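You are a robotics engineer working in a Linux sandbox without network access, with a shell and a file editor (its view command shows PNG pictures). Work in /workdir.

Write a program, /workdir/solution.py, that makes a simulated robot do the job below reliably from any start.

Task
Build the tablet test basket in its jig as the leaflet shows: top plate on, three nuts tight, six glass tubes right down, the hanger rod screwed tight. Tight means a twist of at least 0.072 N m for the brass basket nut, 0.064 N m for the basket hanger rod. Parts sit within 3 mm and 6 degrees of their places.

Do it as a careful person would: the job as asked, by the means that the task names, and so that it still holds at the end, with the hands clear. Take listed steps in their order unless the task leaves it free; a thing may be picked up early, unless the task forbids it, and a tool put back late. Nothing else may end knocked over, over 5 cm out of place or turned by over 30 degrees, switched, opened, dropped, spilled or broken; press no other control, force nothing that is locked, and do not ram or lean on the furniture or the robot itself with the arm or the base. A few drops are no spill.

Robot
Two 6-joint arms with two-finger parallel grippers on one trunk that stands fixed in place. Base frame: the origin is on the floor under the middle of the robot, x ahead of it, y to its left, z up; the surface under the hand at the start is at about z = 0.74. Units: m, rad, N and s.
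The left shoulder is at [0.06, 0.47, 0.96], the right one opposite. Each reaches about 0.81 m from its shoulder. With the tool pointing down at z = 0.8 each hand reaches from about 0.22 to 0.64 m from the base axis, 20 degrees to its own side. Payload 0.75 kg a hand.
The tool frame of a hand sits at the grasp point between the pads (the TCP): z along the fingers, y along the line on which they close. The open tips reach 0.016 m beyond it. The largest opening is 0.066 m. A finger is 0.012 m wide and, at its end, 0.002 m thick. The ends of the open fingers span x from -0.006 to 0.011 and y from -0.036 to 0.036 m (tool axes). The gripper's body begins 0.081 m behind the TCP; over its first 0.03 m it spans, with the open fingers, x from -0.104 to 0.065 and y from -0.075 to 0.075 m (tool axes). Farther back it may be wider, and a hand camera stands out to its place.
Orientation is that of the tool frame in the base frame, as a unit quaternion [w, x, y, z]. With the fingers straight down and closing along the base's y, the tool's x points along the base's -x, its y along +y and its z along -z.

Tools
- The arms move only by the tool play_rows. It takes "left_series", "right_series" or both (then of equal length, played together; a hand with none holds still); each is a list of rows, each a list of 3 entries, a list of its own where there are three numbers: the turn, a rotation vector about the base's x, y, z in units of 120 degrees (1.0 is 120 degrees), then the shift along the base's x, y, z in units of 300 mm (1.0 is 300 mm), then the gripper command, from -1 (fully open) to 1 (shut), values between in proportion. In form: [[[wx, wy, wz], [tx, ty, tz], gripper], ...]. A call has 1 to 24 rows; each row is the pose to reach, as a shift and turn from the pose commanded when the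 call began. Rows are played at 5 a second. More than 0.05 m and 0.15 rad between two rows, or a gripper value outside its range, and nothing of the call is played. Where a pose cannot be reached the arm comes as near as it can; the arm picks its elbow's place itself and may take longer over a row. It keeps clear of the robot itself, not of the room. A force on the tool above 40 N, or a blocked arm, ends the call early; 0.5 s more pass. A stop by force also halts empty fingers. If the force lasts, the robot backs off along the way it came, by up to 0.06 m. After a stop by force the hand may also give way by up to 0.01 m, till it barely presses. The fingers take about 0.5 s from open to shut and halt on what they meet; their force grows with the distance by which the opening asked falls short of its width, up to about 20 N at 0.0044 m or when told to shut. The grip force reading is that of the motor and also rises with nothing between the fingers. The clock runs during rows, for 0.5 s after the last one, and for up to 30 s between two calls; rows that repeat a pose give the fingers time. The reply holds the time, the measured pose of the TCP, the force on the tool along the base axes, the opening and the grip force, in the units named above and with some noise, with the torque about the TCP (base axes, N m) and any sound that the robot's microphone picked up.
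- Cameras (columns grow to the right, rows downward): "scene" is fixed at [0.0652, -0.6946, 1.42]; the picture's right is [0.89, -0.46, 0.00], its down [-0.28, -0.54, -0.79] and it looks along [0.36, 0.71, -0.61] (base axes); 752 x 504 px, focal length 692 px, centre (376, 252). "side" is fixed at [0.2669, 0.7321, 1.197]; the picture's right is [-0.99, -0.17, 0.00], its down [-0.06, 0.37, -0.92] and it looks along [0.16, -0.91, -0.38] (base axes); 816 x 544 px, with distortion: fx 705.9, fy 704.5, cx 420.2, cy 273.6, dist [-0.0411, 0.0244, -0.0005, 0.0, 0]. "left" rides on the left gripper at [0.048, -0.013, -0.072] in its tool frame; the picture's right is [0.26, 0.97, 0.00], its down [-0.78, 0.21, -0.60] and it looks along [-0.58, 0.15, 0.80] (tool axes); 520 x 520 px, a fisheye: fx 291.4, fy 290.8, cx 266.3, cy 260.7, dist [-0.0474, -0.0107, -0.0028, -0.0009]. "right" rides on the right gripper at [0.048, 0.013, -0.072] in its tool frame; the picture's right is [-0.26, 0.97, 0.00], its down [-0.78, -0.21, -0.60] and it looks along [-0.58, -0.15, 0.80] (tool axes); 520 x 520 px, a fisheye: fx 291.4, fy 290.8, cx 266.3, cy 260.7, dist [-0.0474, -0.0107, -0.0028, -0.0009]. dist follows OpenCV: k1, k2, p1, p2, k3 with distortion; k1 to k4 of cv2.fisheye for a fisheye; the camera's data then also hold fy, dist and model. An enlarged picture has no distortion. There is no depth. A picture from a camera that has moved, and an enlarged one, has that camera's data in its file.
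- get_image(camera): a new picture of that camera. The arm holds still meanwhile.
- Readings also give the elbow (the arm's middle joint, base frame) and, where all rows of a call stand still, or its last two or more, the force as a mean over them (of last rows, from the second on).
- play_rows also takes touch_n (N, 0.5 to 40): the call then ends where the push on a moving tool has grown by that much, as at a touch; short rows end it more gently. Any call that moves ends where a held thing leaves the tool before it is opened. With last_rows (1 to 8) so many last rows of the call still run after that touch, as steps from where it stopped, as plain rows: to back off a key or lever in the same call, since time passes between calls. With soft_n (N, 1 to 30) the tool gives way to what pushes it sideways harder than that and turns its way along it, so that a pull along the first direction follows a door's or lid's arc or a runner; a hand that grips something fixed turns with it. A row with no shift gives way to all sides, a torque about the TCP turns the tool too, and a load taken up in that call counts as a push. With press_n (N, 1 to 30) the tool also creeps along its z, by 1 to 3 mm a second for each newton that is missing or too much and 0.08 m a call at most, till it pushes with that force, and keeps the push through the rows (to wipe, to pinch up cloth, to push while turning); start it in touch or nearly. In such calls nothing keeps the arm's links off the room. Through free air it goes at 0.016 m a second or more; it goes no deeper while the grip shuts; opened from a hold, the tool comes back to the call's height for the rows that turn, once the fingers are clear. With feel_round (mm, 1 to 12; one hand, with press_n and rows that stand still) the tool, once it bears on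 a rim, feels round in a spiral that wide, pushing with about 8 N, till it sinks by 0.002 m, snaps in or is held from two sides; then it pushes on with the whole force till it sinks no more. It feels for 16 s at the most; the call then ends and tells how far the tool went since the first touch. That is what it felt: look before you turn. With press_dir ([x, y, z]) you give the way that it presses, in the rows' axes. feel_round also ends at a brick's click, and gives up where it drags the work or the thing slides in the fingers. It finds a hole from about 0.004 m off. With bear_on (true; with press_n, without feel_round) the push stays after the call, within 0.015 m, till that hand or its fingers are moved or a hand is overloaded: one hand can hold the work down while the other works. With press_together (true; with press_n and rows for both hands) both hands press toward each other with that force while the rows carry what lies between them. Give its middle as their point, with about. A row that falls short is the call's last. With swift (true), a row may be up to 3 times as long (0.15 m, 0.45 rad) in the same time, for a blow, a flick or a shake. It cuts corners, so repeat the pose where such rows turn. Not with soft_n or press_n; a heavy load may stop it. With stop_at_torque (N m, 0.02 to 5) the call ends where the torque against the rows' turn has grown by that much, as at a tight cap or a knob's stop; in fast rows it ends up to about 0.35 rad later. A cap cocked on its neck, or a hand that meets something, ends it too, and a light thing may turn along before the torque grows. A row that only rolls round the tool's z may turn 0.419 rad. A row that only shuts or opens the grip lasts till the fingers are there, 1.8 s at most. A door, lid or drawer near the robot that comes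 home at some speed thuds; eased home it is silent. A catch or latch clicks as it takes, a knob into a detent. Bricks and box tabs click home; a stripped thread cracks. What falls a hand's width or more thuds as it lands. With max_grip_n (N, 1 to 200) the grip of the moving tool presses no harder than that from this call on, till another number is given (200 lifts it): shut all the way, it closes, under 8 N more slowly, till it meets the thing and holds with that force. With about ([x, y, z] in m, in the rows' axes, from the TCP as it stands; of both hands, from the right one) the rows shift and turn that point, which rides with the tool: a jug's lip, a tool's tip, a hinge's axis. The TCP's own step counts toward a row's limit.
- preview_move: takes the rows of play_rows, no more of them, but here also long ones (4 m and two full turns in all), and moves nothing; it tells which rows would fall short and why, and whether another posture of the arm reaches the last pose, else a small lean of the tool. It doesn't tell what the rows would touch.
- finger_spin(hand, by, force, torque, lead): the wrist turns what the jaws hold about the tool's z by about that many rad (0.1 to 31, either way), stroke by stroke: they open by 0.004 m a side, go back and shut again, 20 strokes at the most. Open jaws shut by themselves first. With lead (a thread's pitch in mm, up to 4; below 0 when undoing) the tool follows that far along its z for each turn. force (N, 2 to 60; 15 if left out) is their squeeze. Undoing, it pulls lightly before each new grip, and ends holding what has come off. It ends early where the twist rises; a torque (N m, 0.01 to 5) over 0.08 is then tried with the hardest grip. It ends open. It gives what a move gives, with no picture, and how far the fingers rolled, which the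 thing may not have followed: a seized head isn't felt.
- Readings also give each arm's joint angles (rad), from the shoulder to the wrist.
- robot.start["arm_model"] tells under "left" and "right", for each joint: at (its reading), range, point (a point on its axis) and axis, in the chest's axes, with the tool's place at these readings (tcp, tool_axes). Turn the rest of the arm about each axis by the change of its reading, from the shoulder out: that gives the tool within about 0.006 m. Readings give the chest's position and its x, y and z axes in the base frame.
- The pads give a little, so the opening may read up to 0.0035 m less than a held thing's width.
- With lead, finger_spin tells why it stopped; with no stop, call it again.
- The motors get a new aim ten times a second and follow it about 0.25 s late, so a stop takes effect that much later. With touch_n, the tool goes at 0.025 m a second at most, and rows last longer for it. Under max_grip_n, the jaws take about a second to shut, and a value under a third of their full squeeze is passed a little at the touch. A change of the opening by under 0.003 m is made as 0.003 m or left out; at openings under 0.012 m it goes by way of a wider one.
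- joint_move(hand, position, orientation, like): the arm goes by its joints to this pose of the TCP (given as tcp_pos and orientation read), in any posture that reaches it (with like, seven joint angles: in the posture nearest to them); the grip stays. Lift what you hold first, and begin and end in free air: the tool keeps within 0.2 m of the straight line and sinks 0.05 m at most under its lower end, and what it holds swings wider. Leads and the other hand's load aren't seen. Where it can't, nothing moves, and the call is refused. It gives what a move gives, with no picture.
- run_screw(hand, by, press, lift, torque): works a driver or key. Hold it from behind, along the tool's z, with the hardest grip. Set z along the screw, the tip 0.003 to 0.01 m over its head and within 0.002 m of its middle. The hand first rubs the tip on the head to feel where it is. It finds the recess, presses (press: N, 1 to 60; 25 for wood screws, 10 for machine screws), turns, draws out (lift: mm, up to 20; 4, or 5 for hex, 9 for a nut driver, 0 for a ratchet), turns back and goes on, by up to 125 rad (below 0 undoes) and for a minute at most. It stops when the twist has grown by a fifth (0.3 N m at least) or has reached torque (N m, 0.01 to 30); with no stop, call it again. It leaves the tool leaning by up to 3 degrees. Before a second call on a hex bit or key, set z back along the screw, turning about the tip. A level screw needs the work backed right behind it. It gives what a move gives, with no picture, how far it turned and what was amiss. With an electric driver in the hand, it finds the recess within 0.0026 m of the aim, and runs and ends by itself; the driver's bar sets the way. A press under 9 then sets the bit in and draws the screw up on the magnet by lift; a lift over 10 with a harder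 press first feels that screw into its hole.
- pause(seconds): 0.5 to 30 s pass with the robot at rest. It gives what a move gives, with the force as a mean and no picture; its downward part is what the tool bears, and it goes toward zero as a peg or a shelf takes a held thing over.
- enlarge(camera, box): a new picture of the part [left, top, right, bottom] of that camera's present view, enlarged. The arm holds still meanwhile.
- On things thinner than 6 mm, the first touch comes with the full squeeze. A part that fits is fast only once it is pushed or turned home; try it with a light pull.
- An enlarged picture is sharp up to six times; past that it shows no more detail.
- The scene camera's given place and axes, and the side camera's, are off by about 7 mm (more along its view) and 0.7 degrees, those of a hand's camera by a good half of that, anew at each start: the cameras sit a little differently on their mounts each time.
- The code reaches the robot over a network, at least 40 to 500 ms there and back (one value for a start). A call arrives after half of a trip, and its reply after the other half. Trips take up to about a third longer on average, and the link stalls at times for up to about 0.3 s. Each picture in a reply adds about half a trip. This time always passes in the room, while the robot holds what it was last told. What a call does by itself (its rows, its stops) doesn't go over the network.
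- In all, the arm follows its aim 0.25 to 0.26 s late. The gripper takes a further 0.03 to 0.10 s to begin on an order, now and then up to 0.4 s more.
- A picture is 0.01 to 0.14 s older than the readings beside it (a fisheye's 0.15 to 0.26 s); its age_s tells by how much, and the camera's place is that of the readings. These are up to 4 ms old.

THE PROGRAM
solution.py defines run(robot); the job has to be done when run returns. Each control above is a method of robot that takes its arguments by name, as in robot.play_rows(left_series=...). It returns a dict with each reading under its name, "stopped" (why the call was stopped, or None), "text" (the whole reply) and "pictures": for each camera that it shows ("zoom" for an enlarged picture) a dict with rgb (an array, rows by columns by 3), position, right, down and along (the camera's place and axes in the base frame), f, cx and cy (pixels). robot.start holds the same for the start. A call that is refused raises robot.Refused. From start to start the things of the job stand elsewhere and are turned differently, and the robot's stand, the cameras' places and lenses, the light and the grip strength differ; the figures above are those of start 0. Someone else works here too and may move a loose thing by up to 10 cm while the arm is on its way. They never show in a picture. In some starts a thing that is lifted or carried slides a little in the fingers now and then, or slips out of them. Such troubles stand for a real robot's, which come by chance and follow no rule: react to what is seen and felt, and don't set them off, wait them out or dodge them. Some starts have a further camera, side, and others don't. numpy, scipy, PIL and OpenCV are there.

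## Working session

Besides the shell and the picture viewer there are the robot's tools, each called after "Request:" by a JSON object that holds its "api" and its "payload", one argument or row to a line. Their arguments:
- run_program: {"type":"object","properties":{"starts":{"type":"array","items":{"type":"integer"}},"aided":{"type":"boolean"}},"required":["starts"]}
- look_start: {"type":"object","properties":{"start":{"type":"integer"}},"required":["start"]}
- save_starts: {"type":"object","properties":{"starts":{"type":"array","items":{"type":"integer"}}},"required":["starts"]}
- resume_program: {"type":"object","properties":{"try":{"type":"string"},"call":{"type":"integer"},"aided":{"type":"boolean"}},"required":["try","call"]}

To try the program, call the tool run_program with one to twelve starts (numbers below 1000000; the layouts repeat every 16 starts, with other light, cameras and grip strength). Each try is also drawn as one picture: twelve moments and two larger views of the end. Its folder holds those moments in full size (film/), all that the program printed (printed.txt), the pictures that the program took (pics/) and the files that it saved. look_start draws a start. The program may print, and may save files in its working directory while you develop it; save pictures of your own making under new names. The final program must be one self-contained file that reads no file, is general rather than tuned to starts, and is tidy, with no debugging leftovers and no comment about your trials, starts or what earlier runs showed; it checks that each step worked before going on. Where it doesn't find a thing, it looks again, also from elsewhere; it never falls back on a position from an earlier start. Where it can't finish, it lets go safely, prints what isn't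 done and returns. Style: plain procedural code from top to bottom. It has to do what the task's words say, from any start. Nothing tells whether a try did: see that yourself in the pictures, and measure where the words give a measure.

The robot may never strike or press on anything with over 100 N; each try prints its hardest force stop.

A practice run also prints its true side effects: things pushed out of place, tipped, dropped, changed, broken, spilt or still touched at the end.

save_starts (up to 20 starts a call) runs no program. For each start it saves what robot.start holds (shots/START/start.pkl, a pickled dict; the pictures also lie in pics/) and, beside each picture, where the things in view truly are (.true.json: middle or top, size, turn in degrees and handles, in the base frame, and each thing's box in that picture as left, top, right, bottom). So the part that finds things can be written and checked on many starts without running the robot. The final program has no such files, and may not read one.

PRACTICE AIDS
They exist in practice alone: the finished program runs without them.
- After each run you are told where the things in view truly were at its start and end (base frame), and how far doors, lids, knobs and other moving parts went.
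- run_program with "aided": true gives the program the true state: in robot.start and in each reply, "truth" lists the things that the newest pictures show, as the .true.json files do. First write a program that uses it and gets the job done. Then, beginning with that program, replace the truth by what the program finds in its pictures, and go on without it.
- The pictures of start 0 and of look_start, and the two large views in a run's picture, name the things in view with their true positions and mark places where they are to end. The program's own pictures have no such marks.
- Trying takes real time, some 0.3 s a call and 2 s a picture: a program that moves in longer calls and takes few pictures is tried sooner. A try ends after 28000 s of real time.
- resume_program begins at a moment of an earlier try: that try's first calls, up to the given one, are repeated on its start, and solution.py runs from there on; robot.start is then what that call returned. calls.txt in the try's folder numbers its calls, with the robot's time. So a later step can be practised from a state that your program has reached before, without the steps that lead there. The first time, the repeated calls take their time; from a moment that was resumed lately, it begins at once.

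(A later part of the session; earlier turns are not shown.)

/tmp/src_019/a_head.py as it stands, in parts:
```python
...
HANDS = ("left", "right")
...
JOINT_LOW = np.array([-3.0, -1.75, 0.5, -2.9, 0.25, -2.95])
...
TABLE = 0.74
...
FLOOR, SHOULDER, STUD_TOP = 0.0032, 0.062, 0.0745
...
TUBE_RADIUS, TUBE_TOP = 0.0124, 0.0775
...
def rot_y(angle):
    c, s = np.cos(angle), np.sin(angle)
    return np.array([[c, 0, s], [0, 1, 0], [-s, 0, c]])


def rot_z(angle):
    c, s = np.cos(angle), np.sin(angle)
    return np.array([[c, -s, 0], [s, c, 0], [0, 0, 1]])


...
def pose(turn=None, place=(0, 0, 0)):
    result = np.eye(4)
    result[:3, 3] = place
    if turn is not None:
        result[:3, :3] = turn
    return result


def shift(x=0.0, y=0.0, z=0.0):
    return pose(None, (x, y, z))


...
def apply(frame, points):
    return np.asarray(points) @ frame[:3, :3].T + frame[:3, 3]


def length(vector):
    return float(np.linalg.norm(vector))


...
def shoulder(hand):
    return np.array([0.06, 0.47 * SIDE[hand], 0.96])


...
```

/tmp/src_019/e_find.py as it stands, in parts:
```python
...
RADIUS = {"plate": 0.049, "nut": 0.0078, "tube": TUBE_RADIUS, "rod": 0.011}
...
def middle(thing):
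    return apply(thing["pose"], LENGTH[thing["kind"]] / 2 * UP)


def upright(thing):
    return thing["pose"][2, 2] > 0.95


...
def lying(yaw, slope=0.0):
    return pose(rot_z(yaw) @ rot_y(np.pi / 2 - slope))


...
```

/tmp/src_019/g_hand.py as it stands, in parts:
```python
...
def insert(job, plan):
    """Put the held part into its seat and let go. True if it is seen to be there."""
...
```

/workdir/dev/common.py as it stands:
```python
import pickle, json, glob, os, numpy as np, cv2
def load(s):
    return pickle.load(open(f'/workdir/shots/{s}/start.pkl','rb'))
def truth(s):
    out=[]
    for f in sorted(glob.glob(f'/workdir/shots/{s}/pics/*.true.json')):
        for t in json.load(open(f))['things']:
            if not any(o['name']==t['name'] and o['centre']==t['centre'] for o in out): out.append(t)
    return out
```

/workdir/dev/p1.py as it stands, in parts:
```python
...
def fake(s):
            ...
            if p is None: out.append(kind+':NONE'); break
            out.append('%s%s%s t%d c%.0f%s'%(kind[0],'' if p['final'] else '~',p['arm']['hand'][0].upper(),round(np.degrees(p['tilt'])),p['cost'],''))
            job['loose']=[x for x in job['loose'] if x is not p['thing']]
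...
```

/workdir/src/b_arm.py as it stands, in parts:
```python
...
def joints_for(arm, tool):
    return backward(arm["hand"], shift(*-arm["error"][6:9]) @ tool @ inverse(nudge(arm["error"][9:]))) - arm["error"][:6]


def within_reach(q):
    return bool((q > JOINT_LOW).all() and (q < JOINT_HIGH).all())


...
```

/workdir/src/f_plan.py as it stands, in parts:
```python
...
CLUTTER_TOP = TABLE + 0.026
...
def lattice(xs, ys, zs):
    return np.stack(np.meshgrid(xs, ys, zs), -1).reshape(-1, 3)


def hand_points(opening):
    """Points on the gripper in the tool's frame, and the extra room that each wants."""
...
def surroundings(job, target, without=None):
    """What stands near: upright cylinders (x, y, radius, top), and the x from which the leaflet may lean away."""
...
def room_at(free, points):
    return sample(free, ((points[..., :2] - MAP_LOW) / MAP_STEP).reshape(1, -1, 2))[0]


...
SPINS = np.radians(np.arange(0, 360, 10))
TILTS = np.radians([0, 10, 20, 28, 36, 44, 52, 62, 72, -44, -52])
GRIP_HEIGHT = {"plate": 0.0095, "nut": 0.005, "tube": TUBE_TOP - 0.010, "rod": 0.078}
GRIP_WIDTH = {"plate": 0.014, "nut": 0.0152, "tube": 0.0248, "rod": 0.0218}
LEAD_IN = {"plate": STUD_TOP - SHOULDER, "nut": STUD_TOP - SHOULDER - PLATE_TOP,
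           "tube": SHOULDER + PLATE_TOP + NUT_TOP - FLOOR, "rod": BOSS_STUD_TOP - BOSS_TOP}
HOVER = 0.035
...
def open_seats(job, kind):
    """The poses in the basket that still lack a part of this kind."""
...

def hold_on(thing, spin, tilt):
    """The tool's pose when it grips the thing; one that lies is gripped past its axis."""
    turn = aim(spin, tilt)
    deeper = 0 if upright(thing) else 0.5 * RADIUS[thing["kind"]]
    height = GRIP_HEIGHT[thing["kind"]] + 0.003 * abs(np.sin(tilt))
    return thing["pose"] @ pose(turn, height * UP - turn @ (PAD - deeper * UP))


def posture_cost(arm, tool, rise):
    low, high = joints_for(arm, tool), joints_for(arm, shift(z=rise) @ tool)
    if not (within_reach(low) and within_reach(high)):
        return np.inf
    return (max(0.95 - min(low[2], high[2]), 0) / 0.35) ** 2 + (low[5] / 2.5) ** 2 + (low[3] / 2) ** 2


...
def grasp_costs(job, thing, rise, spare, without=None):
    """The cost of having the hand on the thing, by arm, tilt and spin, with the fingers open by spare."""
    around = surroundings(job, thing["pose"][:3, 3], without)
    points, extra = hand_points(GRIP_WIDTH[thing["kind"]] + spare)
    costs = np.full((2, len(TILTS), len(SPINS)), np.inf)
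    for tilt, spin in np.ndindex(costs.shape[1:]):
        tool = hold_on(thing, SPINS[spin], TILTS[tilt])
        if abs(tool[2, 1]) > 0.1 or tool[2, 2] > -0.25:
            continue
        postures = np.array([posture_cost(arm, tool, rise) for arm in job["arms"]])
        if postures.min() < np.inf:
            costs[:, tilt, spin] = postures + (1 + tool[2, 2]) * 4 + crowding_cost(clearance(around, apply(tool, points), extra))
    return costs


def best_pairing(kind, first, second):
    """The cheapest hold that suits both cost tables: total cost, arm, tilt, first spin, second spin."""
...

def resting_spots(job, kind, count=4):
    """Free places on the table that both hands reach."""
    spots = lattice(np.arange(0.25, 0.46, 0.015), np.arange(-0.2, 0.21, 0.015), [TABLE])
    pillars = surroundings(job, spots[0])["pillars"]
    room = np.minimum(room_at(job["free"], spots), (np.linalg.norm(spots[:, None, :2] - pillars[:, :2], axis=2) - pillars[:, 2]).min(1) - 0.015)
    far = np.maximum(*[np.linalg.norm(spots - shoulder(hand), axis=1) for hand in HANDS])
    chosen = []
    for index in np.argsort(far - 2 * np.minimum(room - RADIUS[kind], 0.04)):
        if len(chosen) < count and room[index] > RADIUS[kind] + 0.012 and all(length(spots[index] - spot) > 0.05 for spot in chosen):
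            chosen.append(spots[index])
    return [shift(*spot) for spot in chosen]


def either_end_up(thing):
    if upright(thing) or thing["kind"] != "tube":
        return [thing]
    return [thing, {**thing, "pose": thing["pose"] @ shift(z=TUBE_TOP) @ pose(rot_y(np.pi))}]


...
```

```bash
cd /workdir/dev; cat > p3.py <<'EOF'
exec(open('p1.py').read().split("if __name__")[0])
def why(around,points,extra):
    pillars = around["pillars"]
    aside = np.c_[np.linalg.norm(points[:, None, :2] - pillars[:, :2], axis=2) - pillars[:, 2], room_at(around["free"], points)]
    above = points[:, 2:] - np.r_[pillars[:, 3], CLUTTER_TOP]
    G = np.where((aside > 0) & (above > 0), np.hypot(aside, above), np.maximum(aside, above))
    height = points[:, 2] - TABLE
    M=np.array([G[:,:-1].min(1),G[:,-1],height+0.004,0.7 * (height + around["leaflet"] - points[:, 0]),np.maximum(points[:, 0] - 0.17, points[:, 2] - 0.91)])-extra
    i,j=np.unravel_index(M.argmin(),M.shape); return M.min(),['pillar','clutter','table','leaflet','trunk'][i],j
for s in map(int,sys.argv[1:]):
    job=fake(s)
    ly=[t for t in job['loose'] if t['kind']=='tube' and not upright(t)][0]
    job['loose']=[t for t in job['loose'] if t is ly or t['kind']=='rod']
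    jig=job['basket'][0]['pose']
    job['basket'].append({'kind':'plate','pose':jig@shift(z=SHOULDER)})
    for st in open_seats(job,'nut'): job['basket'].append({'kind':'nut','pose':st})
    print('==',s,'jig',jig[:2,3],'tube',middle(ly),ly['pose'][:3,2])
    pts,ex=hand_points(0.0248+0.012)
    for v in either_end_up(ly):
        around=surroundings(job,v['pose'][:3,3],ly)
        for t in (52,62,72,80,90,-90,-80,-72,-62,-52):
            best=None
            for sp in np.radians(np.arange(0,360,1)):
                tool=hold_on(v,sp,np.radians(t))
                if tool[2,2]<0 and (best is None or abs(tool[2,1])<abs(best[2,1])): best=tool
            g,w,j=why(around,apply(best,pts),ex)
            print('  ',v['pose'][:3,2],t,'gap %.1f %s'%(g*1e3,w),pts[j]*1e3,'post',np.array([posture_cost(a,best,HOVER) for a in job['arms']]),[joints_for(a,best)[2:] for a in job['arms'] if t==72])
EOF
python3 p3.py 1 4 9 10 14 | cut -c1-170
```

```text
== 1 jig [0.44 0.13] tube [0.39 0.04 0.76] [0.3  0.92 0.24]
   [0.3  0.92 0.24] 52 gap -21.8 pillar [-20.93 -23.79 -39.  ] post [0.49  inf] []
   [0.3  0.92 0.24] 62 gap -15.5 pillar [-20.93 -23.79 -39.  ] post [0.58  inf] []
   [0.3  0.92 0.24] 72 gap -7.9 pillar [-20.93 -23.79 -39.  ] post [0.68  inf] [array([ 1.29, -0.07,  1.02, -2.06]), array([ 0.2 , -0.02,  1.67, -0.24])]
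   [0.3  0.92 0.24] 80 gap -1.2 pillar [-20.93 -23.79 -39.  ] post [0.76  inf] []
   [0.3  0.92 0.24] 90 gap -0.2 clutter [ 3.42 18.69 13.  ] post [0.83 0.82] []
   [0.3  0.92 0.24] -90 gap -0.2 clutter [ -2.47 -18.69  13.  ] post [0.13 1.7 ] []
   [0.3  0.92 0.24] -80 gap -0.2 clutter [ 9.3  18.69 13.  ] post [0.15  inf] []
   [0.3  0.92 0.24] -72 gap -4.9 pillar [ 24.9   23.79 -39.  ] post [0.18  inf] []
   [0.3  0.92 0.24] -62 gap -12.5 pillar [ 24.9   23.79 -39.  ] post [0.27  inf] []
   [0.3  0.92 0.24] -52 gap -19.1 pillar [ 24.9   23.79 -39.  ] post [0.43  inf] []
   [-0.3  -0.92 -0.24] 52 gap -13.4 table [-110.  -30.  -95.] post [inf 1.4] []
   [-0.3  -0.92 -0.24] 62 gap -6.0 clutter [-110.   15.  -95.] post [inf inf] []
   [-0.3  -0.92 -0.24] 72 gap -2.4 clutter [-12.05  21.34 -14.  ] post [ inf 0.93] [array([0.2 , 0.41, 1.91, 0.84]), array([1.57, 0.58, 0.33, 2.29])]
   [-0.3  -0.92 -0.24] 80 gap -1.8 clutter [-9.21 20.56 -6.  ] post [ inf 1.11] []
   [-0.3  -0.92 -0.24] 90 gap -1.8 clutter [-9.21 20.56 -6.  ] post [ inf 1.24] []
   [-0.3  -0.92 -0.24] -90 gap -1.8 clutter [ 15.   -20.56  -6.  ] post [1.72 0.02] []
   [-0.3  -0.92 -0.24] -80 gap -1.8 clutter [ 15.   -20.56  -6.  ] post [ inf 0.06] []
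   [-0.3  -0.92 -0.24] -72 gap -2.2 clutter [ 17.4  -21.34 -14.  ] post [ inf 0.18] []
   [-0.3  -0.92 -0.24] -62 gap -2.4 clutter [ 17.4  -21.34 -14.  ] post [inf inf] []
   [-0.3  -0.92 -0.24] -52 gap -6.0 clutter [ 66. -30. -70.] post [ inf 2.38] []
== 4 jig [0.44 0.08] tube [ 0.47 -0.15  0.75] [-0.96  0.28  0.  ]
   [-0.96  0.28  0.  ] 52 gap -2.4 clutter [-12.05  21.34 -14.  ] post [ inf 0.45] []
   [-0.96  0.28  0.  ] 62 gap -2.4 clutter [-12.05  21.34 -14.  ] post [ inf 0.45] []
   [-0.96  0.28  0.  ] 72 gap -1.6 clutter [-9.21 20.56 -6.  ] post [ inf 0.52] [array([0.2 , 0.23, 1.34, 2.3 ]), array([ 1.59, -0.42,  0.75, -1.73])]
   [-0.96  0.28  0.  ] 80 gap -0.1 clutter [-9.21 20.56 -6.  ] post [ inf 0.61] []
   [-0.96  0.28  0.  ] 90 gap 2.7 clutter [-9.21 20.56 -6.  ] post [ inf 0.73] []
   [-0.96  0.28  0.  ] -90 gap 3.8 clutter [ 15.   -20.56  -6.  ] post [ inf 0.16] []
   [-0.96  0.28  0.  ] -80 gap 1.1 clutter [ 15.   -20.56  -6.  ] post [ inf 0.23] []
   [-0.96  0.28  0.  ] -72 gap -0.5 clutter [ 15.   -20.56  -6.  ] post [ inf 0.35] []
   [-0.96  0.28  0.  ] -62 gap -1.9 clutter [ 17.4   21.34 -14.  ] post [ inf 0.59] []
   [-0.96  0.28  0.  ] -52 gap -2.4 clutter [ 17.4   21.34 -14.  ] post [inf 0.9] []
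   [ 0.96 -0.28 -0.  ] 52 gap -59.5 leaflet [-110.   30.  -95.] post [inf inf] []
   [ 0.96 -0.28 -0.  ] 62 gap -38.1 leaflet [-110.   30.  -95.] post [inf inf] []
   [ 0.96 -0.28 -0.  ] 72 gap -14.4 leaflet [-110.   30.  -95.] post [ inf 0.38] [array([ 0.2 , -0.19,  1.81, -0.65]), array([0.77, 0.23, 1.49, 0.76])]
   [ 0.96 -0.28 -0.  ] 80 gap 5.8 leaflet [-110.   30.  -95.] post [ inf 0.11] []
   [ 0.96 -0.28 -0.  ] 90 gap 9.8 table [-1.4 18.4 16. ] post [ inf 0.13] []
   [ 0.96 -0.28 -0.  ] -90 gap 9.8 table [-1.4 18.4 16. ] post [inf 0.8] []
   [ 0.96 -0.28 -0.  ] -80 gap 9.0 table [ 8.4 18.4 16. ] post [ inf 0.88] []
   [ 0.96 -0.28 -0.  ] -72 gap 8.6 table [ 8.4 18.4 16. ] post [ inf 1.06] []
   [ 0.96 -0.28 -0.  ] -62 gap 1.4 leaflet [ 66. -30. -70.] post [inf inf] []
   [ 0.96 -0.28 -0.  ] -52 gap -13.9 leaflet [ 66. -30. -70.] post [inf inf] []
== 9 jig [0.49 0.03] tube [ 0.48 -0.11  0.76] [ 0.   -0.99  0.14]
   [ 0.   -0.99  0.14] 52 gap -1.2 clutter [-6.72 19.87  1.  ] post [ inf 0.51] []
   [ 0.   -0.99  0.14] 62 gap -1.1 clutter [-6.72 19.87  1.  ] post [ inf 0.58] []
   [ 0.   -0.99  0.14] 72 gap -0.8 clutter [-4.95 19.38  6.  ] post [ inf 0.69] [array([0.2 , 0.1 , 1.73, 0.58]), array([1.32, 0.18, 0.93, 2.06])]
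   [ 0.   -0.99  0.14] 80 gap -0.8 clutter [-4.95 19.38  6.  ] post [ inf 0.77] []
   [ 0.   -0.99  0.14] 90 gap -0.8 clutter [ 3.23 19.38  6.  ] post [ inf 0.85] []
   [ 0.   -0.99  0.14] -90 gap -0.8 clutter [ 3.23 19.38  6.  ] post [ inf 0.11] []
   [ 0.   -0.99  0.14] -80 gap -0.8 clutter [ 3.23 19.38  6.  ] post [ inf 0.14] []
   [ 0.   -0.99  0.14] -72 gap -0.8 clutter [ 3.23 19.38  6.  ] post [ inf 0.19] []
   [ 0.   -0.99  0.14] -62 gap -0.8 clutter [ 3.23 19.38  6.  ] post [ inf 0.31] []
   [ 0.   -0.99  0.14] -52 gap -1.2 clutter [12.9  19.87  1.  ] post [ inf 0.53] []
   [-0.    0.99 -0.14] 52 gap -43.5 pillar [-50. -15. -95.] post [inf inf] []
   [-0.    0.99 -0.14] 62 gap -36.3 pillar [-70. -15. -95.] post [inf inf] []
   [-0.    0.99 -0.14] 72 gap -24.7 pillar [-90. -30. -95.] post [inf inf] [array([ 0.2 , -0.32,  1.21, -2.33]), array([ 0.2 , -0.31,  1.88, -0.76])]
   [-0.    0.99 -0.14] 80 gap -13.3 pillar [-110.  -15.  -95.] post [inf inf] []
   [-0.    0.99 -0.14] 90 gap -0.1 pillar [-90.   0. -95.] post [inf inf] []
   [-0.    0.99 -0.14] -90 gap -10.4 pillar [ 66. -15. -70.] post [inf inf] []
   [-0.    0.99 -0.14] -80 gap -21.3 pillar [ 66.   0. -70.] post [inf inf] []
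   [-0.    0.99 -0.14] -72 gap -33.3 pillar [ 66.   0. -70.] post [inf inf] []
   [-0.    0.99 -0.14] -62 gap -39.0 pillar [ 66.   0. -70.] post [inf inf] []
   [-0.    0.99 -0.14] -52 gap -44.4 pillar [ 68.   0. -95.] post [inf inf] []
== 10 jig [0.44 0.13] tube [0.53 0.08 0.75] [ 0. -1.  0.]
   [ 0. -1.  0.] 52 gap -6.0 clutter [-110.  -30.  -95.] post [inf inf] []
   [ 0. -1.  0.] 62 gap -1.7 clutter [-12.05 -21.34 -14.  ] post [inf inf] []
   [ 0. -1.  0.] 72 gap 0.2 clutter [ -9.21 -20.56  -6.  ] post [inf inf] [array([0.2 , 0.22, 1.78, 0.78]), array([0.2 , 0.23, 1.34, 2.3 ])]
   [ 0. -1.  0.] 80 gap 1.8 clutter [ -9.21 -20.56  -6.  ] post [inf inf] []
   [ 0. -1.  0.] 90 gap 4.9 clutter [ -9.21 -20.56  -6.  ] post [inf inf] []
   [ 0. -1.  0.] -90 gap 6.0 clutter [15.   20.56 -6.  ] post [inf inf] []
   [ 0. -1.  0.] -80 gap 3.0 clutter [15.   20.56 -6.  ] post [inf inf] []
   [ 0. -1.  0.] -72 gap 1.3 clutter [15.   20.56 -6.  ] post [inf inf] []
   [ 0. -1.  0.] -62 gap -0.9 clutter [ 17.4   21.34 -14.  ] post [inf inf] []
   [ 0. -1.  0.] -52 gap -2.4 clutter [ 17.4   21.34 -14.  ] post [inf inf] []
   [-0.  1. -0.] 52 gap -16.6 pillar [ 20.12  51.9  -54.  ] post [0.53  inf] []
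   [-0.  1. -0.] 62 gap -17.3 pillar [ 10.85  51.9  -54.  ] post [0.57  inf] []
   [-0.  1. -0.] 72 gap -17.0 pillar [  1.58  51.9  -54.  ] post [0.65  inf] [array([ 1.02, -0.32,  0.99, -1.97]), array([ 0.2 , -0.19,  1.81, -0.65])]
   [-0.  1. -0.] 80 gap -16.4 pillar [-16.97  51.9  -54.  ] post [0.77  inf] []
   [-0.  1. -0.] 90 gap -13.3 pillar [-26.25  51.9  -54.  ] post [1.76  inf] []
   [-0.  1. -0.] -90 gap -13.3 pillar [ 10.85 -51.9  -54.  ] post [inf inf] []
   [-0.  1. -0.] -80 gap -17.1 pillar [ 20.12 -51.9  -54.  ] post [0.29  inf] []
   [-0.  1. -0.] -72 gap -17.3 pillar [ 10.85 -51.9  -54.  ] post [0.24  inf] []
   [-0.  1. -0.] -62 gap -17.1 pillar [  1.58 -51.9  -54.  ] post [0.38  inf] []
   [-0.  1. -0.] -52 gap -16.7 pillar [ -7.7 -51.9 -54. ] post [0.6 inf] []
== 14 jig [0.49 0.08] tube [ 0.33 -0.24  0.75] [0.87 0.5  0.  ]
   [0.87 0.5  0.  ] 52 gap -2.4 clutter [-12.05  21.34 -14.  ] post [inf  0.] []
   [0.87 0.5  0.  ] 62 gap -2.4 clutter [-12.05  21.34 -14.  ] post [inf  0.] []
   [0.87 0.5  0.  ] 72 gap -0.4 clutter [-9.21 30.3  -6.  ] post [inf  0.] [array([ 0.2 , -0.31,  1.55, -1.6 ]), array([1.68, 0.05, 1.11, 0.11])]
   [0.87 0.5  0.  ] 80 gap 1.1 clutter [-9.21 30.3  -6.  ] post [inf  0.] []
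   [0.87 0.5  0.  ] 90 gap 3.9 clutter [-9.21 30.3  -6.  ] post [inf  0.] []
   [0.87 0.5  0.  ] -90 gap 4.9 clutter [ 15.  -30.3  -6. ] post [inf inf] []
   [0.87 0.5  0.  ] -80 gap 2.3 clutter [ 15.  -30.3  -6. ] post [inf inf] []
   [0.87 0.5  0.  ] -72 gap 0.6 clutter [ 15.  -30.3  -6. ] post [inf inf] []
   [0.87 0.5  0.  ] -62 gap -1.9 clutter [ 17.4   21.34 -14.  ] post [inf inf] []
   [0.87 0.5  0.  ] -52 gap -2.4 clutter [ 17.4   21.34 -14.  ] post [inf inf] []
   [-0.87 -0.5  -0.  ] 52 gap -26.3 trunk [-110.  -30.  -95.] post [ inf 1.91] []
   [-0.87 -0.5  -0.  ] 62 gap -22.6 trunk [-110.  -30.  -95.] post [inf inf] []
   [-0.87 -0.5  -0.  ] 72 gap -14.9 trunk [-110.  -30.  -95.] post [inf inf] [array([0.2 , 0.3 , 1.65, 1.29]), array([ 2.48, -0.89,  0.1 , -2.01])]
   [-0.87 -0.5  -0.  ] 80 gap -6.0 trunk [-110.  -30.  -95.] post [ inf 1.24] []
   [-0.87 -0.5  -0.  ] 90 gap 8.2 trunk [-110.  -30.  -95.] post [ inf 1.38] []
   [-0.87 -0.5  -0.  ] -90 gap 9.8 table [-1.4 18.4 16. ] post [ inf 0.01] []
   [-0.87 -0.5  -0.  ] -80 gap 9.0 table [ 8.4 18.4 16. ] post [ inf 0.02] []
   [-0.87 -0.5  -0.  ] -72 gap 8.6 table [ 8.4 18.4 16. ] post [inf inf] []
   [-0.87 -0.5  -0.  ] -62 gap 3.1 trunk [  35.   35. -180.] post [inf inf] []
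   [-0.87 -0.5  -0.  ] -52 gap -18.1 trunk [  35.   35. -180.] post [inf inf] []
```

```bash
cd /workdir; python3 - <<'EOF'
import cv2,numpy as np,json,glob
ims=[]
for s in (1,4,9,10,14,2):
    im=cv2.imread(f'shots/{s}/pics/000_scene.png') if glob.glob(f'shots/{s}/pics/000_scene.png') else cv2.imread(glob.glob(f'shots/{s}/pics/*scene.png')[0])
    T=json.load(open(glob.glob(f'shots/{s}/pics/*scene.true.json')[0]))['things']
    t=[t for t in T if 'glass' in t['name'] and t['tilt']>10]
    if not t: continue
    b=t[0]['box']; cx,cy=(b[0]+b[2])//2,(b[1]+b[3])//2
    cx=int(min(max(cx,110),752-110)); cy=int(min(max(cy,90),504-90))
    c=cv2.resize(im[cy-90:cy+90,cx-110:cx+110],None,fx=2.5,fy=2.5,interpolation=cv2.INTER_CUBIC); cv2.putText(c,str(s),(5,25),0,0.8,(0,255,255),2); ims.append(c)
    print(s,t[0])
while len(ims)<6: ims.append(0*ims[0])
cv2.imwrite('dev/a.png',np.vstack([np.hstack(ims[:3]),np.hstack(ims[3:])]))
EOF
```

```text
1 {'name': 'glass basket tube', 'centre': [0.389, 0.038, 0.761], 'size': [0.024, 0.024, 0.078], 'yaw': 162.0, 'tilt': 76, 'foot_top_z': [0.74, 0.782], 'box': [349, 241, 383, 262]}
4 {'name': 'glass basket tube', 'centre': [0.467, -0.152, 0.752], 'size': [0.024, 0.024, 0.078], 'yaw': 74.0, 'tilt': 90, 'foot_top_z': [0.736, 0.769], 'box': [225, 213, 268, 234]}
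9 {'name': 'glass basket tube', 'centre': [0.485, -0.113, 0.757], 'size': [0.024, 0.024, 0.078], 'yaw': 87.0, 'tilt': 82, 'foot_top_z': [0.74, 0.774], 'box': [382, 344, 428, 398]}
10 {'name': 'glass basket tube', 'centre': [0.531, 0.076, 0.753], 'size': [0.024, 0.024, 0.078], 'yaw': -180.0, 'tilt': 90, 'foot_top_z': [0.737, 0.768], 'box': [248, 245, 269, 283]}
14 {'name': 'glass basket tube', 'centre': [0.325, -0.243, 0.752], 'size': [0.024, 0.024, 0.078], 'yaw': -60.0, 'tilt': 90, 'foot_top_z': [0.736, 0.769], 'box': [300, 165, 327, 196]}
2 {'name': 'glass basket tube', 'centre': [0.288, -0.218, 0.752], 'size': [0.024, 0.024, 0.078], 'yaw': 90.0, 'tilt': 90, 'foot_top_z': [0.74, 0.765], 'box': [550, 313, 603, 349]}
```

View /workdir/dev/a.png

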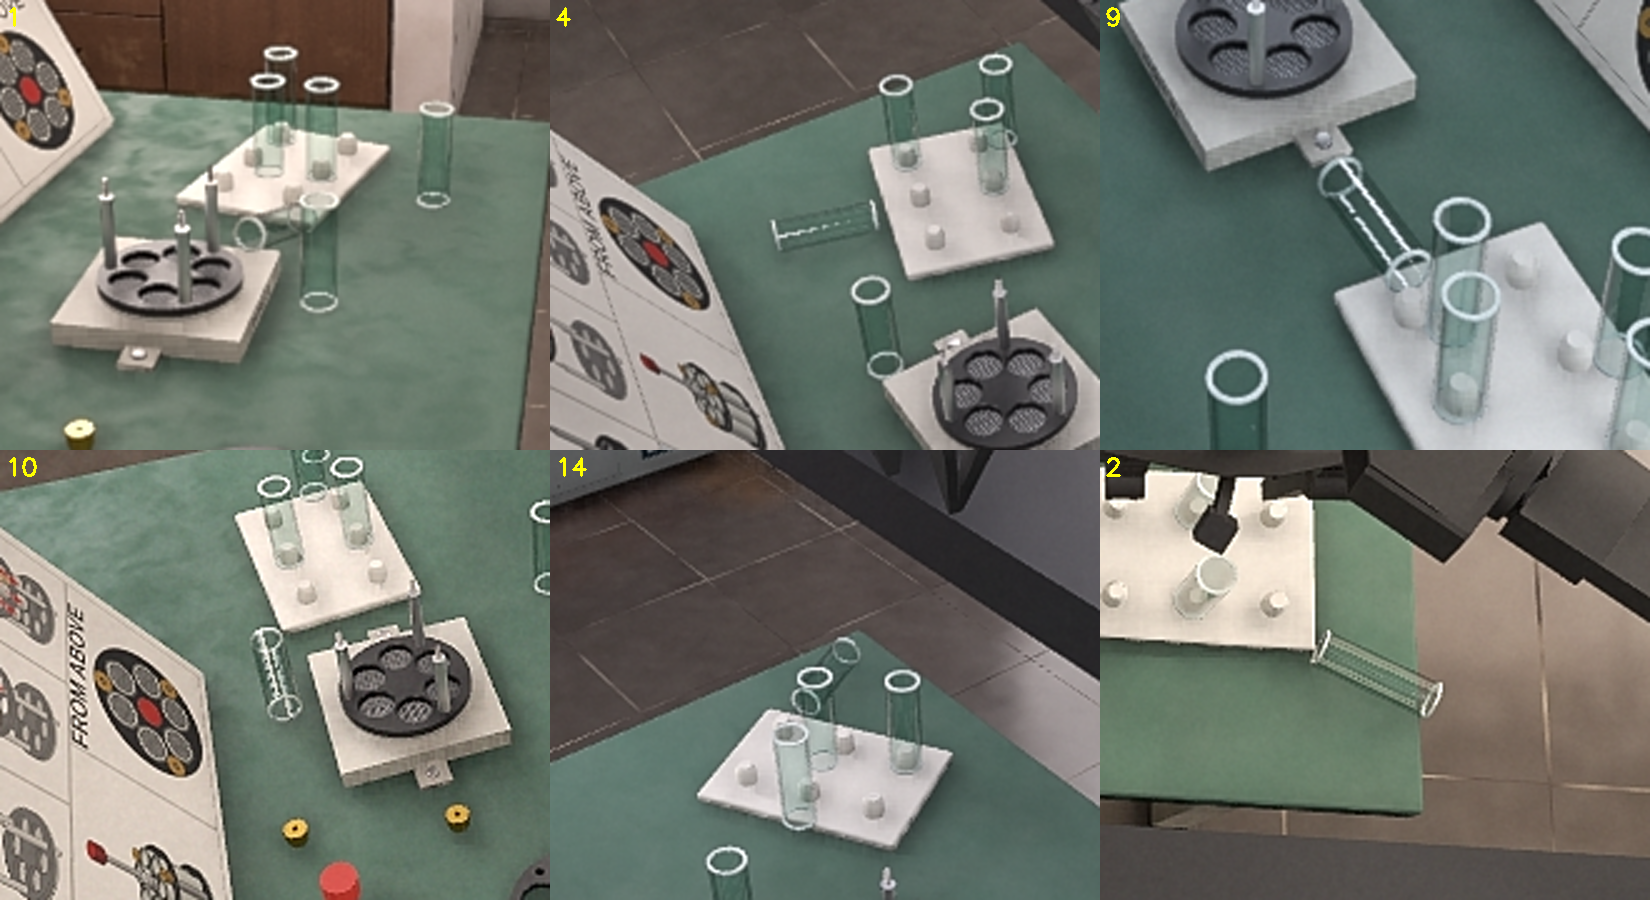

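```bash
cd /workdir/dev; cat > p4.py <<'EOF'
exec(open('p3.py').read().split("for s in map")[0])
job=fake(0)
n=[t for t in job['loose'] if t['kind']=='nut' and t['pose'][1,3]<0.1][0]
job['loose']=[t for t in job['loose'] if t is n or t['kind'] in('rod','tube')]
jig=job['basket'][0]['pose']
job['basket'].append({'kind':'plate','pose':jig@shift(z=SHOULDER)})
pts,ex=hand_points(0.0152+0.012)
around=surroundings(job,n['pose'][:3,3],n)
for t in (10,15,20,24,28,36,44,52,-20,-28,-36,-44):
    R=[]
    for sp in np.arange(0,360,5):
        tool=hold_on(n,np.radians(sp),np.radians(t))
        for a in job['arms']:
            if within_reach(joints_for(a,tool)):
                g,w,j=why(around,apply(tool,pts),ex); R.append((round(g*1e3,1),w,sp,a['hand'],pts[j]*1e3,joints_for(a,tool)[2:],joints_for(a,shift(z=HOVER)@tool)[2]))
    R.sort(key=lambda r:-r[0]); print(t,R[:2])
EOF
python3 p4.py | cut -c1-330; cd ..; python3 - <<'EOF'
import sys; sys.path.insert(0,'dev')
import common
for s in range(16):
    T=common.truth(s)
    print(s,[(t['name'].split()[-1],t['centre'][:2]) for t in T if any(k in t['name'] for k in('nut','stand','plate','frame','leaflet'))])
EOF
```

```text
10 []
15 []
20 [(np.float64(-5.9), 'pillar', np.int64(185), 'left', array([ 45.,  15., -70.]), array([ 0.67, -0.11,  0.98,  0.32]), np.float64(0.6602111095842481)), (np.float64(-7.2), 'pillar', np.int64(195), 'left', array([ 45.,  15., -70.]), array([ 0.7 , -0.03,  0.95,  0.1 ]), np.float64(0.6906033040802343))]
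24 [(np.float64(-6.5), 'pillar', np.int64(215), 'left', array([ 35. ,  37.5, -81. ]), array([ 0.82,  0.17,  0.84, -0.41]), np.float64(0.8195955070155794)), (np.float64(-9.0), 'pillar', np.int64(220), 'left', array([ 35., -75., -81.]), array([ 0.79,  0.22,  0.87, -0.52]), np.float64(0.790546777100155))]
28 [(np.float64(-9.4), 'pillar', np.int64(215), 'left', array([ 29.4,  47.1, -54. ]), array([ 0.95,  0.23,  0.7 , -0.47]), np.float64(0.9480573884012286)), (np.float64(-9.5), 'pillar', np.int64(210), 'left', array([ 35. ,  37.5, -81. ]), array([ 0.97,  0.17,  0.67, -0.33]), np.float64(0.9685484927325004))]
36 [(np.float64(-5.6), 'pillar', np.int64(200), 'left', array([ 45.,  30., -70.]), array([ 1.18,  0.03,  0.38, -0.04]), np.float64(1.1852278541530932)), (np.float64(-6.7), 'pillar', np.int64(160), 'left', array([ 35.  , -18.75, -81.  ]), array([ 0.91, -0.65,  0.8 ,  1.2 ]), np.float64(0.9206438291808428))]
44 [(np.float64(-7.2), 'pillar', np.int64(185), 'left', array([ 12.,   0., -81.]), array([ 1.28, -0.92,  0.28,  1.13]), np.float64(1.2991064938553702)), (np.float64(-8.8), 'pillar', np.int64(170), 'left', array([ 12.  , -18.75, -81.  ]), array([ 1.16, -0.97,  0.53,  1.39]), np.float64(1.181394344101399))]
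52 [(np.float64(-7.3), 'pillar', np.int64(185), 'left', array([ 12.,   0., -81.]), array([ 1.38, -1.81,  0.27,  2.03]), np.float64(1.4079765548487824)), (np.float64(-8.6), 'pillar', np.int64(170), 'left', array([ 12.  , -18.75, -81.  ]), array([ 1.25, -1.4 ,  0.52,  1.82]), np.float64(1.280865644395943))]
-20 [(np.float64(-4.8), 'pillar', np.int64(5), 'left', array([-50., -15., -95.]), array([ 0.75, -0.12,  0.94, -2.81]), np.float64(0.7447441973142421)), (np.float64(-5.9), 'pillar', np.int64(35), 'left', array([-35. , -37.5, -81. ]), array([0.74, 0.13, 0.94, 2.77]), np.float64(0.736707906298452))]
-28 [(np.float64(-7.9), 'pillar', np.int64(5), 'left', array([-35.,   0., -81.]), array([ 1.  , -0.22,  0.66, -2.7 ]), np.float64(1.0074149121056681)), (np.float64(-8.8), 'pillar', np.int64(30), 'left', array([-12. , -37.5, -81. ]), array([1.02, 0.18, 0.64, 2.8 ]), np.float64(1.0203002747497731))]
-36 [(np.float64(-4.9), 'pillar', np.int64(5), 'left', array([-12.,   0., -81.]), array([ 1.18, -0.44,  0.43, -2.48]), np.float64(1.190495123206563)), (np.float64(-6.4), 'pillar', np.int64(350), 'left', array([-12.  ,  18.75, -81.  ]), array([ 1.07, -0.63,  0.62, -2.08]), np.float64(1.0795489547871848))]
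-44 [(np.float64(-7.7), 'pillar', np.int64(335), 'left', array([-12. ,  37.5, -81. ]), array([ 0.97, -0.91,  0.81, -1.61]), np.float64(0.9905185377987415)), (np.float64(-8.1), 'pillar', np.int64(5), 'left', array([-12.,   0., -81.]), array([ 1.31, -0.99,  0.26, -1.94]), np.float64(1.327489801959827))]
0 [('plate', [0.372, 0.099]), ('nut', [0.605, 0.151]), ('nut', [0.59, 0.212]), ('nut', [0.586, 0.076]), ('frame', [0.492, -0.02]), ('stand', [0.544, 0.142])]
1 [('plate', [0.34, 0.335]), ('nut', [0.369, 0.505]), ('nut', [0.43, 0.333]), ('nut', [0.448, 0.298]), ('frame', [0.442, 0.13]), ('leaflet', [0.698, 0.03]), ('stand', [0.571, 0.336])]
2 [('plate', [0.342, 0.293]), ('nut', [0.395, 0.44]), ('nut', [0.44, 0.251]), ('nut', [0.539, 0.2]), ('frame', [0.442, 0.13]), ('stand', [0.532, 0.306]), ('leaflet', [0.701, 0.199])]
3 [('plate', [0.355, 0.224]), ('nut', [0.517, 0.41]), ('nut', [0.553, 0.28]), ('nut', [0.448, 0.359]), ('frame', [0.492, 0.13]), ('stand', [0.587, 0.337]), ('leaflet', [0.74, 0.118])]
4 [('plate', [0.363, 0.247]), ('nut', [0.479, 0.348]), ('nut', [0.571, 0.321]), ('nut', [0.494, 0.187]), ('frame', [0.442, 0.08]), ('stand', [0.49, 0.241]), ('leaflet', [0.673, -0.023])]
5 [('plate', [0.293, 0.216]), ('nut', [0.452, 0.419]), ('nut', [0.388, 0.3]), ('nut', [0.284, 0.11]), ('frame', [0.392, 0.08]), ('leaflet', [0.633, -0.024]), ('stand', [0.461, 0.193])]
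6 [('plate', [0.366, 0.324]), ('nut', [0.457, 0.351]), ('nut', [0.612, 0.288]), ('nut', [0.544, 0.267]), ('frame', [0.492, 0.18]), ('stand', [0.549, 0.348])]
7 [('plate', [0.363, 0.112]), ('nut', [0.485, 0.27]), ('nut', [0.495, 0.197]), ('nut', [0.479, 0.068]), ('frame', [0.442, -0.07]), ('stand', [0.565, -0.021]), ('leaflet', [0.71, 0.015])]
8 [('plate', [0.276, 0.274]), ('nut', [0.452, 0.276]), ('nut', [0.489, 0.143]), ('nut', [0.427, 0.183]), ('stand', [0.549, 0.257]), ('frame', [0.392, 0.08]), ('leaflet', [0.64, -0.014])]
9 [('plate', [0.351, 0.133]), ('nut', [0.48, 0.331]), ('nut', [0.61, 0.14]), ('nut', [0.593, 0.095]), ('frame', [0.492, 0.03]), ('stand', [0.589, 0.244])]
10 [('plate', [0.379, 0.348]), ('nut', [0.507, 0.458]), ('nut', [0.436, 0.251]), ('nut', [0.544, 0.226]), ('frame', [0.442, 0.13]), ('stand', [0.525, 0.336]), ('leaflet', [0.689, 0.255])]
11 [('plate', [0.313, 0.225]), ('nut', [0.422, 0.363]), ('nut', [0.484, 0.299]), ('nut', [0.548, 0.255]), ('frame', [0.442, 0.13]), ('stand', [0.55, 0.33]), ('leaflet', [0.686, 0.05])]
12 [('plate', [0.339, 0.189]), ('nut', [0.349, 0.315]), ('nut', [0.563, 0.14]), ('nut', [0.551, 0.076]), ('frame', [0.442, 0.03]), ('stand', [0.579, 0.205]), ('leaflet', [0.711, -0.057])]
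13 [('plate', [0.358, 0.072]), ('nut', [0.491, 0.299]), ('nut', [0.393, 0.177]), ('nut', [0.444, 0.097]), ('frame', [0.492, -0.02]), ('stand', [0.582, 0.147])]
14 [('plate', [0.357, 0.27]), ('nut', [0.483, 0.392]), ('nut', [0.465, 0.235]), ('nut', [0.398, 0.146]), ('frame', [0.492, 0.08]), ('stand', [0.57, 0.29])]
15 [('plate', [0.31, 0.312]), ('nut', [0.432, 0.399]), ('nut', [0.425, 0.207]), ('nut', [0.334, 0.11]), ('frame', [0.442, 0.08]), ('stand', [0.558, 0.292])]
```

```bash
cd /workdir/dev; cat > p4.py <<'EOF'
exec(open('p3.py').read().split("for s in map")[0])
job=fake(0)
n=[t for t in job['loose'] if t['kind']=='nut' and t['pose'][1,3]<0.1][0]
rod=[t for t in job['loose'] if t['kind']=='rod'][0]; print(rod['pose'][:3,3])
job['loose']=[t for t in job['loose'] if t is n or t['kind'] in('rod','tube')]
jig=job['basket'][0]['pose']
job['basket'].append({'kind':'plate','pose':jig@shift(z=SHOULDER)})
pts,ex=hand_points(0.0152+0.012)
around=surroundings(job,n['pose'][:3,3],n)
JOINT_LOW[2]=0.35
for t in (14,16,17,18,20,24,-14,-16,-17,-18,-20,-24):
    R=[]
    for sp in np.arange(0,360,5):
        tool=hold_on(n,np.radians(sp),np.radians(t))
        for a in job['arms']:
            if within_reach(joints_for(a,tool)):
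                g,w,j=why(around,apply(tool,pts),0*ex+np.where(pts[:,2]>-0.02,-1,0)); R.append((round(float(g)*1e3,1),w,int(sp),pts[j]*1e3,joints_for(a,tool)[2:]))
    R.sort(key=lambda r:-r[0]); print(t,R[:2])
EOF
python3 p4.py | cut -c1-330; ls ../runs/019_start5/ ../runs/019_start5/film
```

```text
[0.54 0.14 0.74]
14 []
16 []
17 []
18 []
20 [(0.1, 'pillar', 185, array([ 45.,  15., -70.]), array([ 0.67, -0.11,  0.98,  0.32])), (-1.2, 'pillar', 195, array([ 45.,  15., -70.]), array([ 0.7 , -0.03,  0.95,  0.1 ]))]
24 [(-0.5, 'pillar', 215, array([ 35. ,  37.5, -81. ]), array([ 0.82,  0.17,  0.84, -0.41])), (-3.0, 'pillar', 220, array([ 29.4,  47.1, -54. ]), array([ 0.79,  0.22,  0.87, -0.52]))]
-14 []
-16 []
-17 []
-18 [(-0.5, 'pillar', 5, array([-50., -15., -95.]), array([ 0.66, -0.1 ,  1.02, -2.83])), (-0.5, 'pillar', 10, array([-50., -15., -95.]), array([ 0.68, -0.07,  1.  , -2.94]))]
-20 [(1.2, 'pillar', 5, array([-50., -15., -95.]), array([ 0.75, -0.12,  0.94, -2.81])), (-0.0, 'pillar', 35, array([-26.25, -47.1 , -54.  ]), array([0.74, 0.13, 0.94, 2.77]))]
-24 [(-1.6, 'pillar', 5, array([-35.,   0., -81.]), array([ 0.89, -0.16,  0.79, -2.76])), (-2.4, 'pillar', 30, array([-35. , -37.5, -81. ]), array([0.9 , 0.13, 0.78, 2.85]))]
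../runs/019_start5/:
calls.txt
dev.txt
film
film.png
job_100.pkl
job_123.pkl
job_146.pkl
job_182.pkl
job_203.pkl
job_239.pkl
job_260.pkl
job_296.pkl
job_321.pkl
job_340.pkl
job_371.pkl
job_392.pkl
job_408.pkl
job_432.pkl
job_450.pkl
job_528.pkl
job_583.pkl
job_639.pkl
job_695.pkl
log.pkl
pics
printed.txt
solution.py

../runs/019_start5/film:
00_0s.png
01_39s.png
02_76s.png
03_122s.png
04_171s.png
05_250s.png
06_360s.png
07_502s.png
08_687s.png
09_804s.png
10_952s.png
11_1078s.png
```

```bash
cd /workdir; python3 - <<'EOF'
import re
p='src/f_plan.py'; s=open(p).read()
s=s.replace("TILTS = np.radians([0, 10, 20, 28, 36, 44, 52, 62, 72, -44, -52])","TILTS = np.radians([0, 10, 20, 28, 36, 44, 52, 62, 72, 81, 90, -44, -52, -66, -78, -90])")
s=s.replace('''GRIP_WIDTH = {''','''FALLEN_TUBE_GRIPS = np.linspace(GRIP_HEIGHT["tube"], 0.011, 5)
GRIP_WIDTH = {''',1)
s=s.replace('''def hold_on(thing, spin, tilt):''','''def grip_height(thing):
    return thing.get("grip", GRIP_HEIGHT[thing["kind"]])


def hold_on(thing, spin, tilt):''')
s=s.replace('''height = GRIP_HEIGHT[thing["kind"]] + 0.003 * abs(np.sin(tilt))''','''height = grip_height(thing) + 0.003 * abs(np.sin(tilt))''')
s=s.replace("tool[2, 2] > -0.25","tool[2, 2] > -0.1")
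s=s[:s.index("def resting_spots")]+'''def resting_spots(job, radius, count=4):
    """Free places on the table that both hands reach."""
    spots = lattice(np.arange(0.25, 0.46, 0.015), np.arange(-0.2, 0.21, 0.015), [TABLE])
    pillars = surroundings(job, spots[0])["pillars"]
    room = np.minimum(room_at(job["free"], spots), (np.linalg.norm(spots[:, None, :2] - pillars[:, :2], axis=2) - pillars[:, 2]).min(1) - 0.015)
    far = np.maximum(*[np.linalg.norm(spots - shoulder(hand), axis=1) for hand in HANDS])
    chosen = []
    for index in np.argsort(far - 2 * np.minimum(room - radius, 0.04)):
        if len(chosen) < count and room[index] > radius + 0.012 and all(length(spots[index] - spot) > 0.05 for spot in chosen):
            chosen.append(spots[index])
    return [shift(*spot) for spot in chosen]


def ways_to_hold(thing):
    """A fallen tube may be taken with either end as its top, and anywhere along its length."""
    if upright(thing) or thing["kind"] != "tube":
        return [thing]
    ends = (thing["pose"], thing["pose"] @ shift(z=TUBE_TOP) @ pose(rot_y(np.pi)))
    return [{**thing, "pose": end, "grip": grip} for end in ends for grip in FALLEN_TUBE_GRIPS]


def stopovers(job, kind, seat_costs, fallen_tube):
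    """Places on the table on the way to the seat, as (part there, its grasp costs, cost of the rest of the way)."""
    stops = []
    for spot in resting_spots(job, TUBE_TOP / 2 if fallen_tube else RADIUS[kind]):
        standing = {"kind": kind, "pose": spot}
        costs = grasp_costs(job, standing, HOVER, 0.012)
        onward = 2.5 + best_pairing(kind, costs, seat_costs)[0]
        stops.append((standing, costs, onward))
        for yaw in np.radians(np.arange(0, 360, 60)) if fallen_tube else []:
            laid = {"kind": kind, "pose": spot @ shift(z=TUBE_RADIUS) @ lying(yaw) @ shift(z=-TUBE_TOP / 2)}
            raising = 1.0 + best_pairing(kind, grasp_costs(job, laid, HOVER, 0.012), costs)[0]
            for grip in FALLEN_TUBE_GRIPS if raising < np.inf else []:
                stops.append(({**laid, "grip": grip}, grasp_costs(job, {**laid, "grip": grip}, HOVER, 0.012), raising + onward))
    return stops


def cheapest_move(job, sources, goals):
    best = {"cost": np.inf}
    for thing, version, take_costs in sources:
        for goal, put_costs, onward in goals:
            cost, arm, tilt, take, put = best_pairing(thing["kind"], take_costs, put_costs)
            if grip_height(version) == grip_height(goal) and cost + onward < best["cost"]:
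                best = {"cost": cost + onward, "arm": job["arms"][arm], "thing": thing, "version": version, "tilt": tilt,
                        "take": take, "goal": goal["pose"] @ pose(rot_z(put - take)), "final": onward == 0}
    return best


def plan_move(job, kind):
    """The next move toward the most awkward open seat: into it, or to a place from which that is easier."""
    seats = [(seat, grasp_costs(job, {"kind": kind, "pose": shift(z=0.002) @ seat}, LEAD_IN[kind] + 0.01, 0.004))
             for seat in open_seats(job, kind)]
    seats = [entry for entry in seats if entry[1].min() < np.inf]
    if not seats:
        return None
    seat, seat_costs = max(seats, key=lambda entry: entry[1].min())
    for standing in (True, False):
        sources = [(thing, version, grasp_costs(job, version, HOVER, 0.012, thing))
                   for thing in job["loose"] if thing["kind"] == kind and upright(thing) == standing for version in ways_to_hold(thing)]
        fallen_tube = kind == "tube" and not standing
        goals = [] if fallen_tube else [({"kind": kind, "pose": seat}, seat_costs, 0)]
        if sources and cheapest_move(job, sources, goals)["cost"] > 4:
            goals += stopovers(job, kind, seat_costs, fallen_tube)
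        plan = cheapest_move(job, sources, goals)
        if plan["cost"] < np.inf:
            return plan
    return None
'''
open(p,'w').write(s)
p='dev/p1.py'; s=open(p).read()
s=s.replace("p['cost'],''))","p['cost'],'' if p['goal'][2,2]>0.9 else ' laid(%.2f,%.2f) g%.0f'%(*p['goal'][:2,3],1e3*grip_height(p['version']))))")
open(p,'w').write(s)
EOF
cd dev; (python3 p1.py 1 4 9 > /tmp/a.txt & python3 p1.py 10 14 2 > /tmp/b.txt; wait); cat /tmp/a.txt /tmp/b.txt
```

```text
1 19s pL t0 c0 | nL t0 c1 | nL t0 c1 | nL t0 c1 | tL t10 c2 | tL t28 c3 | tL t20 c3 | tL t28 c3 | t~R t0 c4 | tL t10 c2 | t~R t90 c11 laid(0.26,-0.10) g39 | t~L t-52 c9 | tL t10 c3 | rL t0 c0
4 20s pL t0 c0 | nL t10 c1 | nL t0 c1 | nL t10 c3 | tL t10 c3 | tL t28 c3 | tL t20 c3 | tL t36 c4 | t~R t0 c4 | tL t10 c2 | t~R t90 c11 laid(0.25,-0.08) g68 | t~L t-66 c9 | tL t10 c3 | rL t10 c0
9 24s pL t20 c1 | nL t20 c2 | nL t20 c2 | nL t28 c2 | tR t36 c4 | t~R t0 c6 | tL t28 c3 | tR t28 c3 | t~R t0 c5 | tL t28 c3 | t~R t0 c5 | tL t10 c2 | t~R t-78 c12 laid(0.36,0.06) g11 | t~R t-66 c10 | tL t10 c5 | rL t20 c1
10 19s pL t0 c0 | nL t0 c1 | nL t0 c1 | nL t0 c1 | tL t10 c2 | tL t28 c3 | tL t36 c4 | t~R t0 c6 | tL t10 c3 | t~R t0 c4 | tL t10 c2 | tube:NONE | rL t0 c0
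14 23s pL t10 c0 | nL t20 c1 | nL t10 c1 | nL t0 c1 | tL t28 c4 | t~R t0 c6 | tL t20 c4 | tL t36 c5 | tL t36 c5 | t~R t28 c5 | tL t10 c2 | t~R t90 c10 laid(0.25,-0.08) g53 | t~L t-52 c9 | tL t10 c3 | rL t10 c0
2 16s pL t0 c0 | nL t0 c1 | nL t0 c1 | nL t0 c1 | tL t10 c2 | tL t28 c3 | tL t10 c2 | tL t28 c3 | t~R t0 c4 | tL t10 c2 | t~R t-90 c11 laid(0.28,0.09) g68 | t~L t72 c10 | tL t10 c3 | rL t0 c0
```

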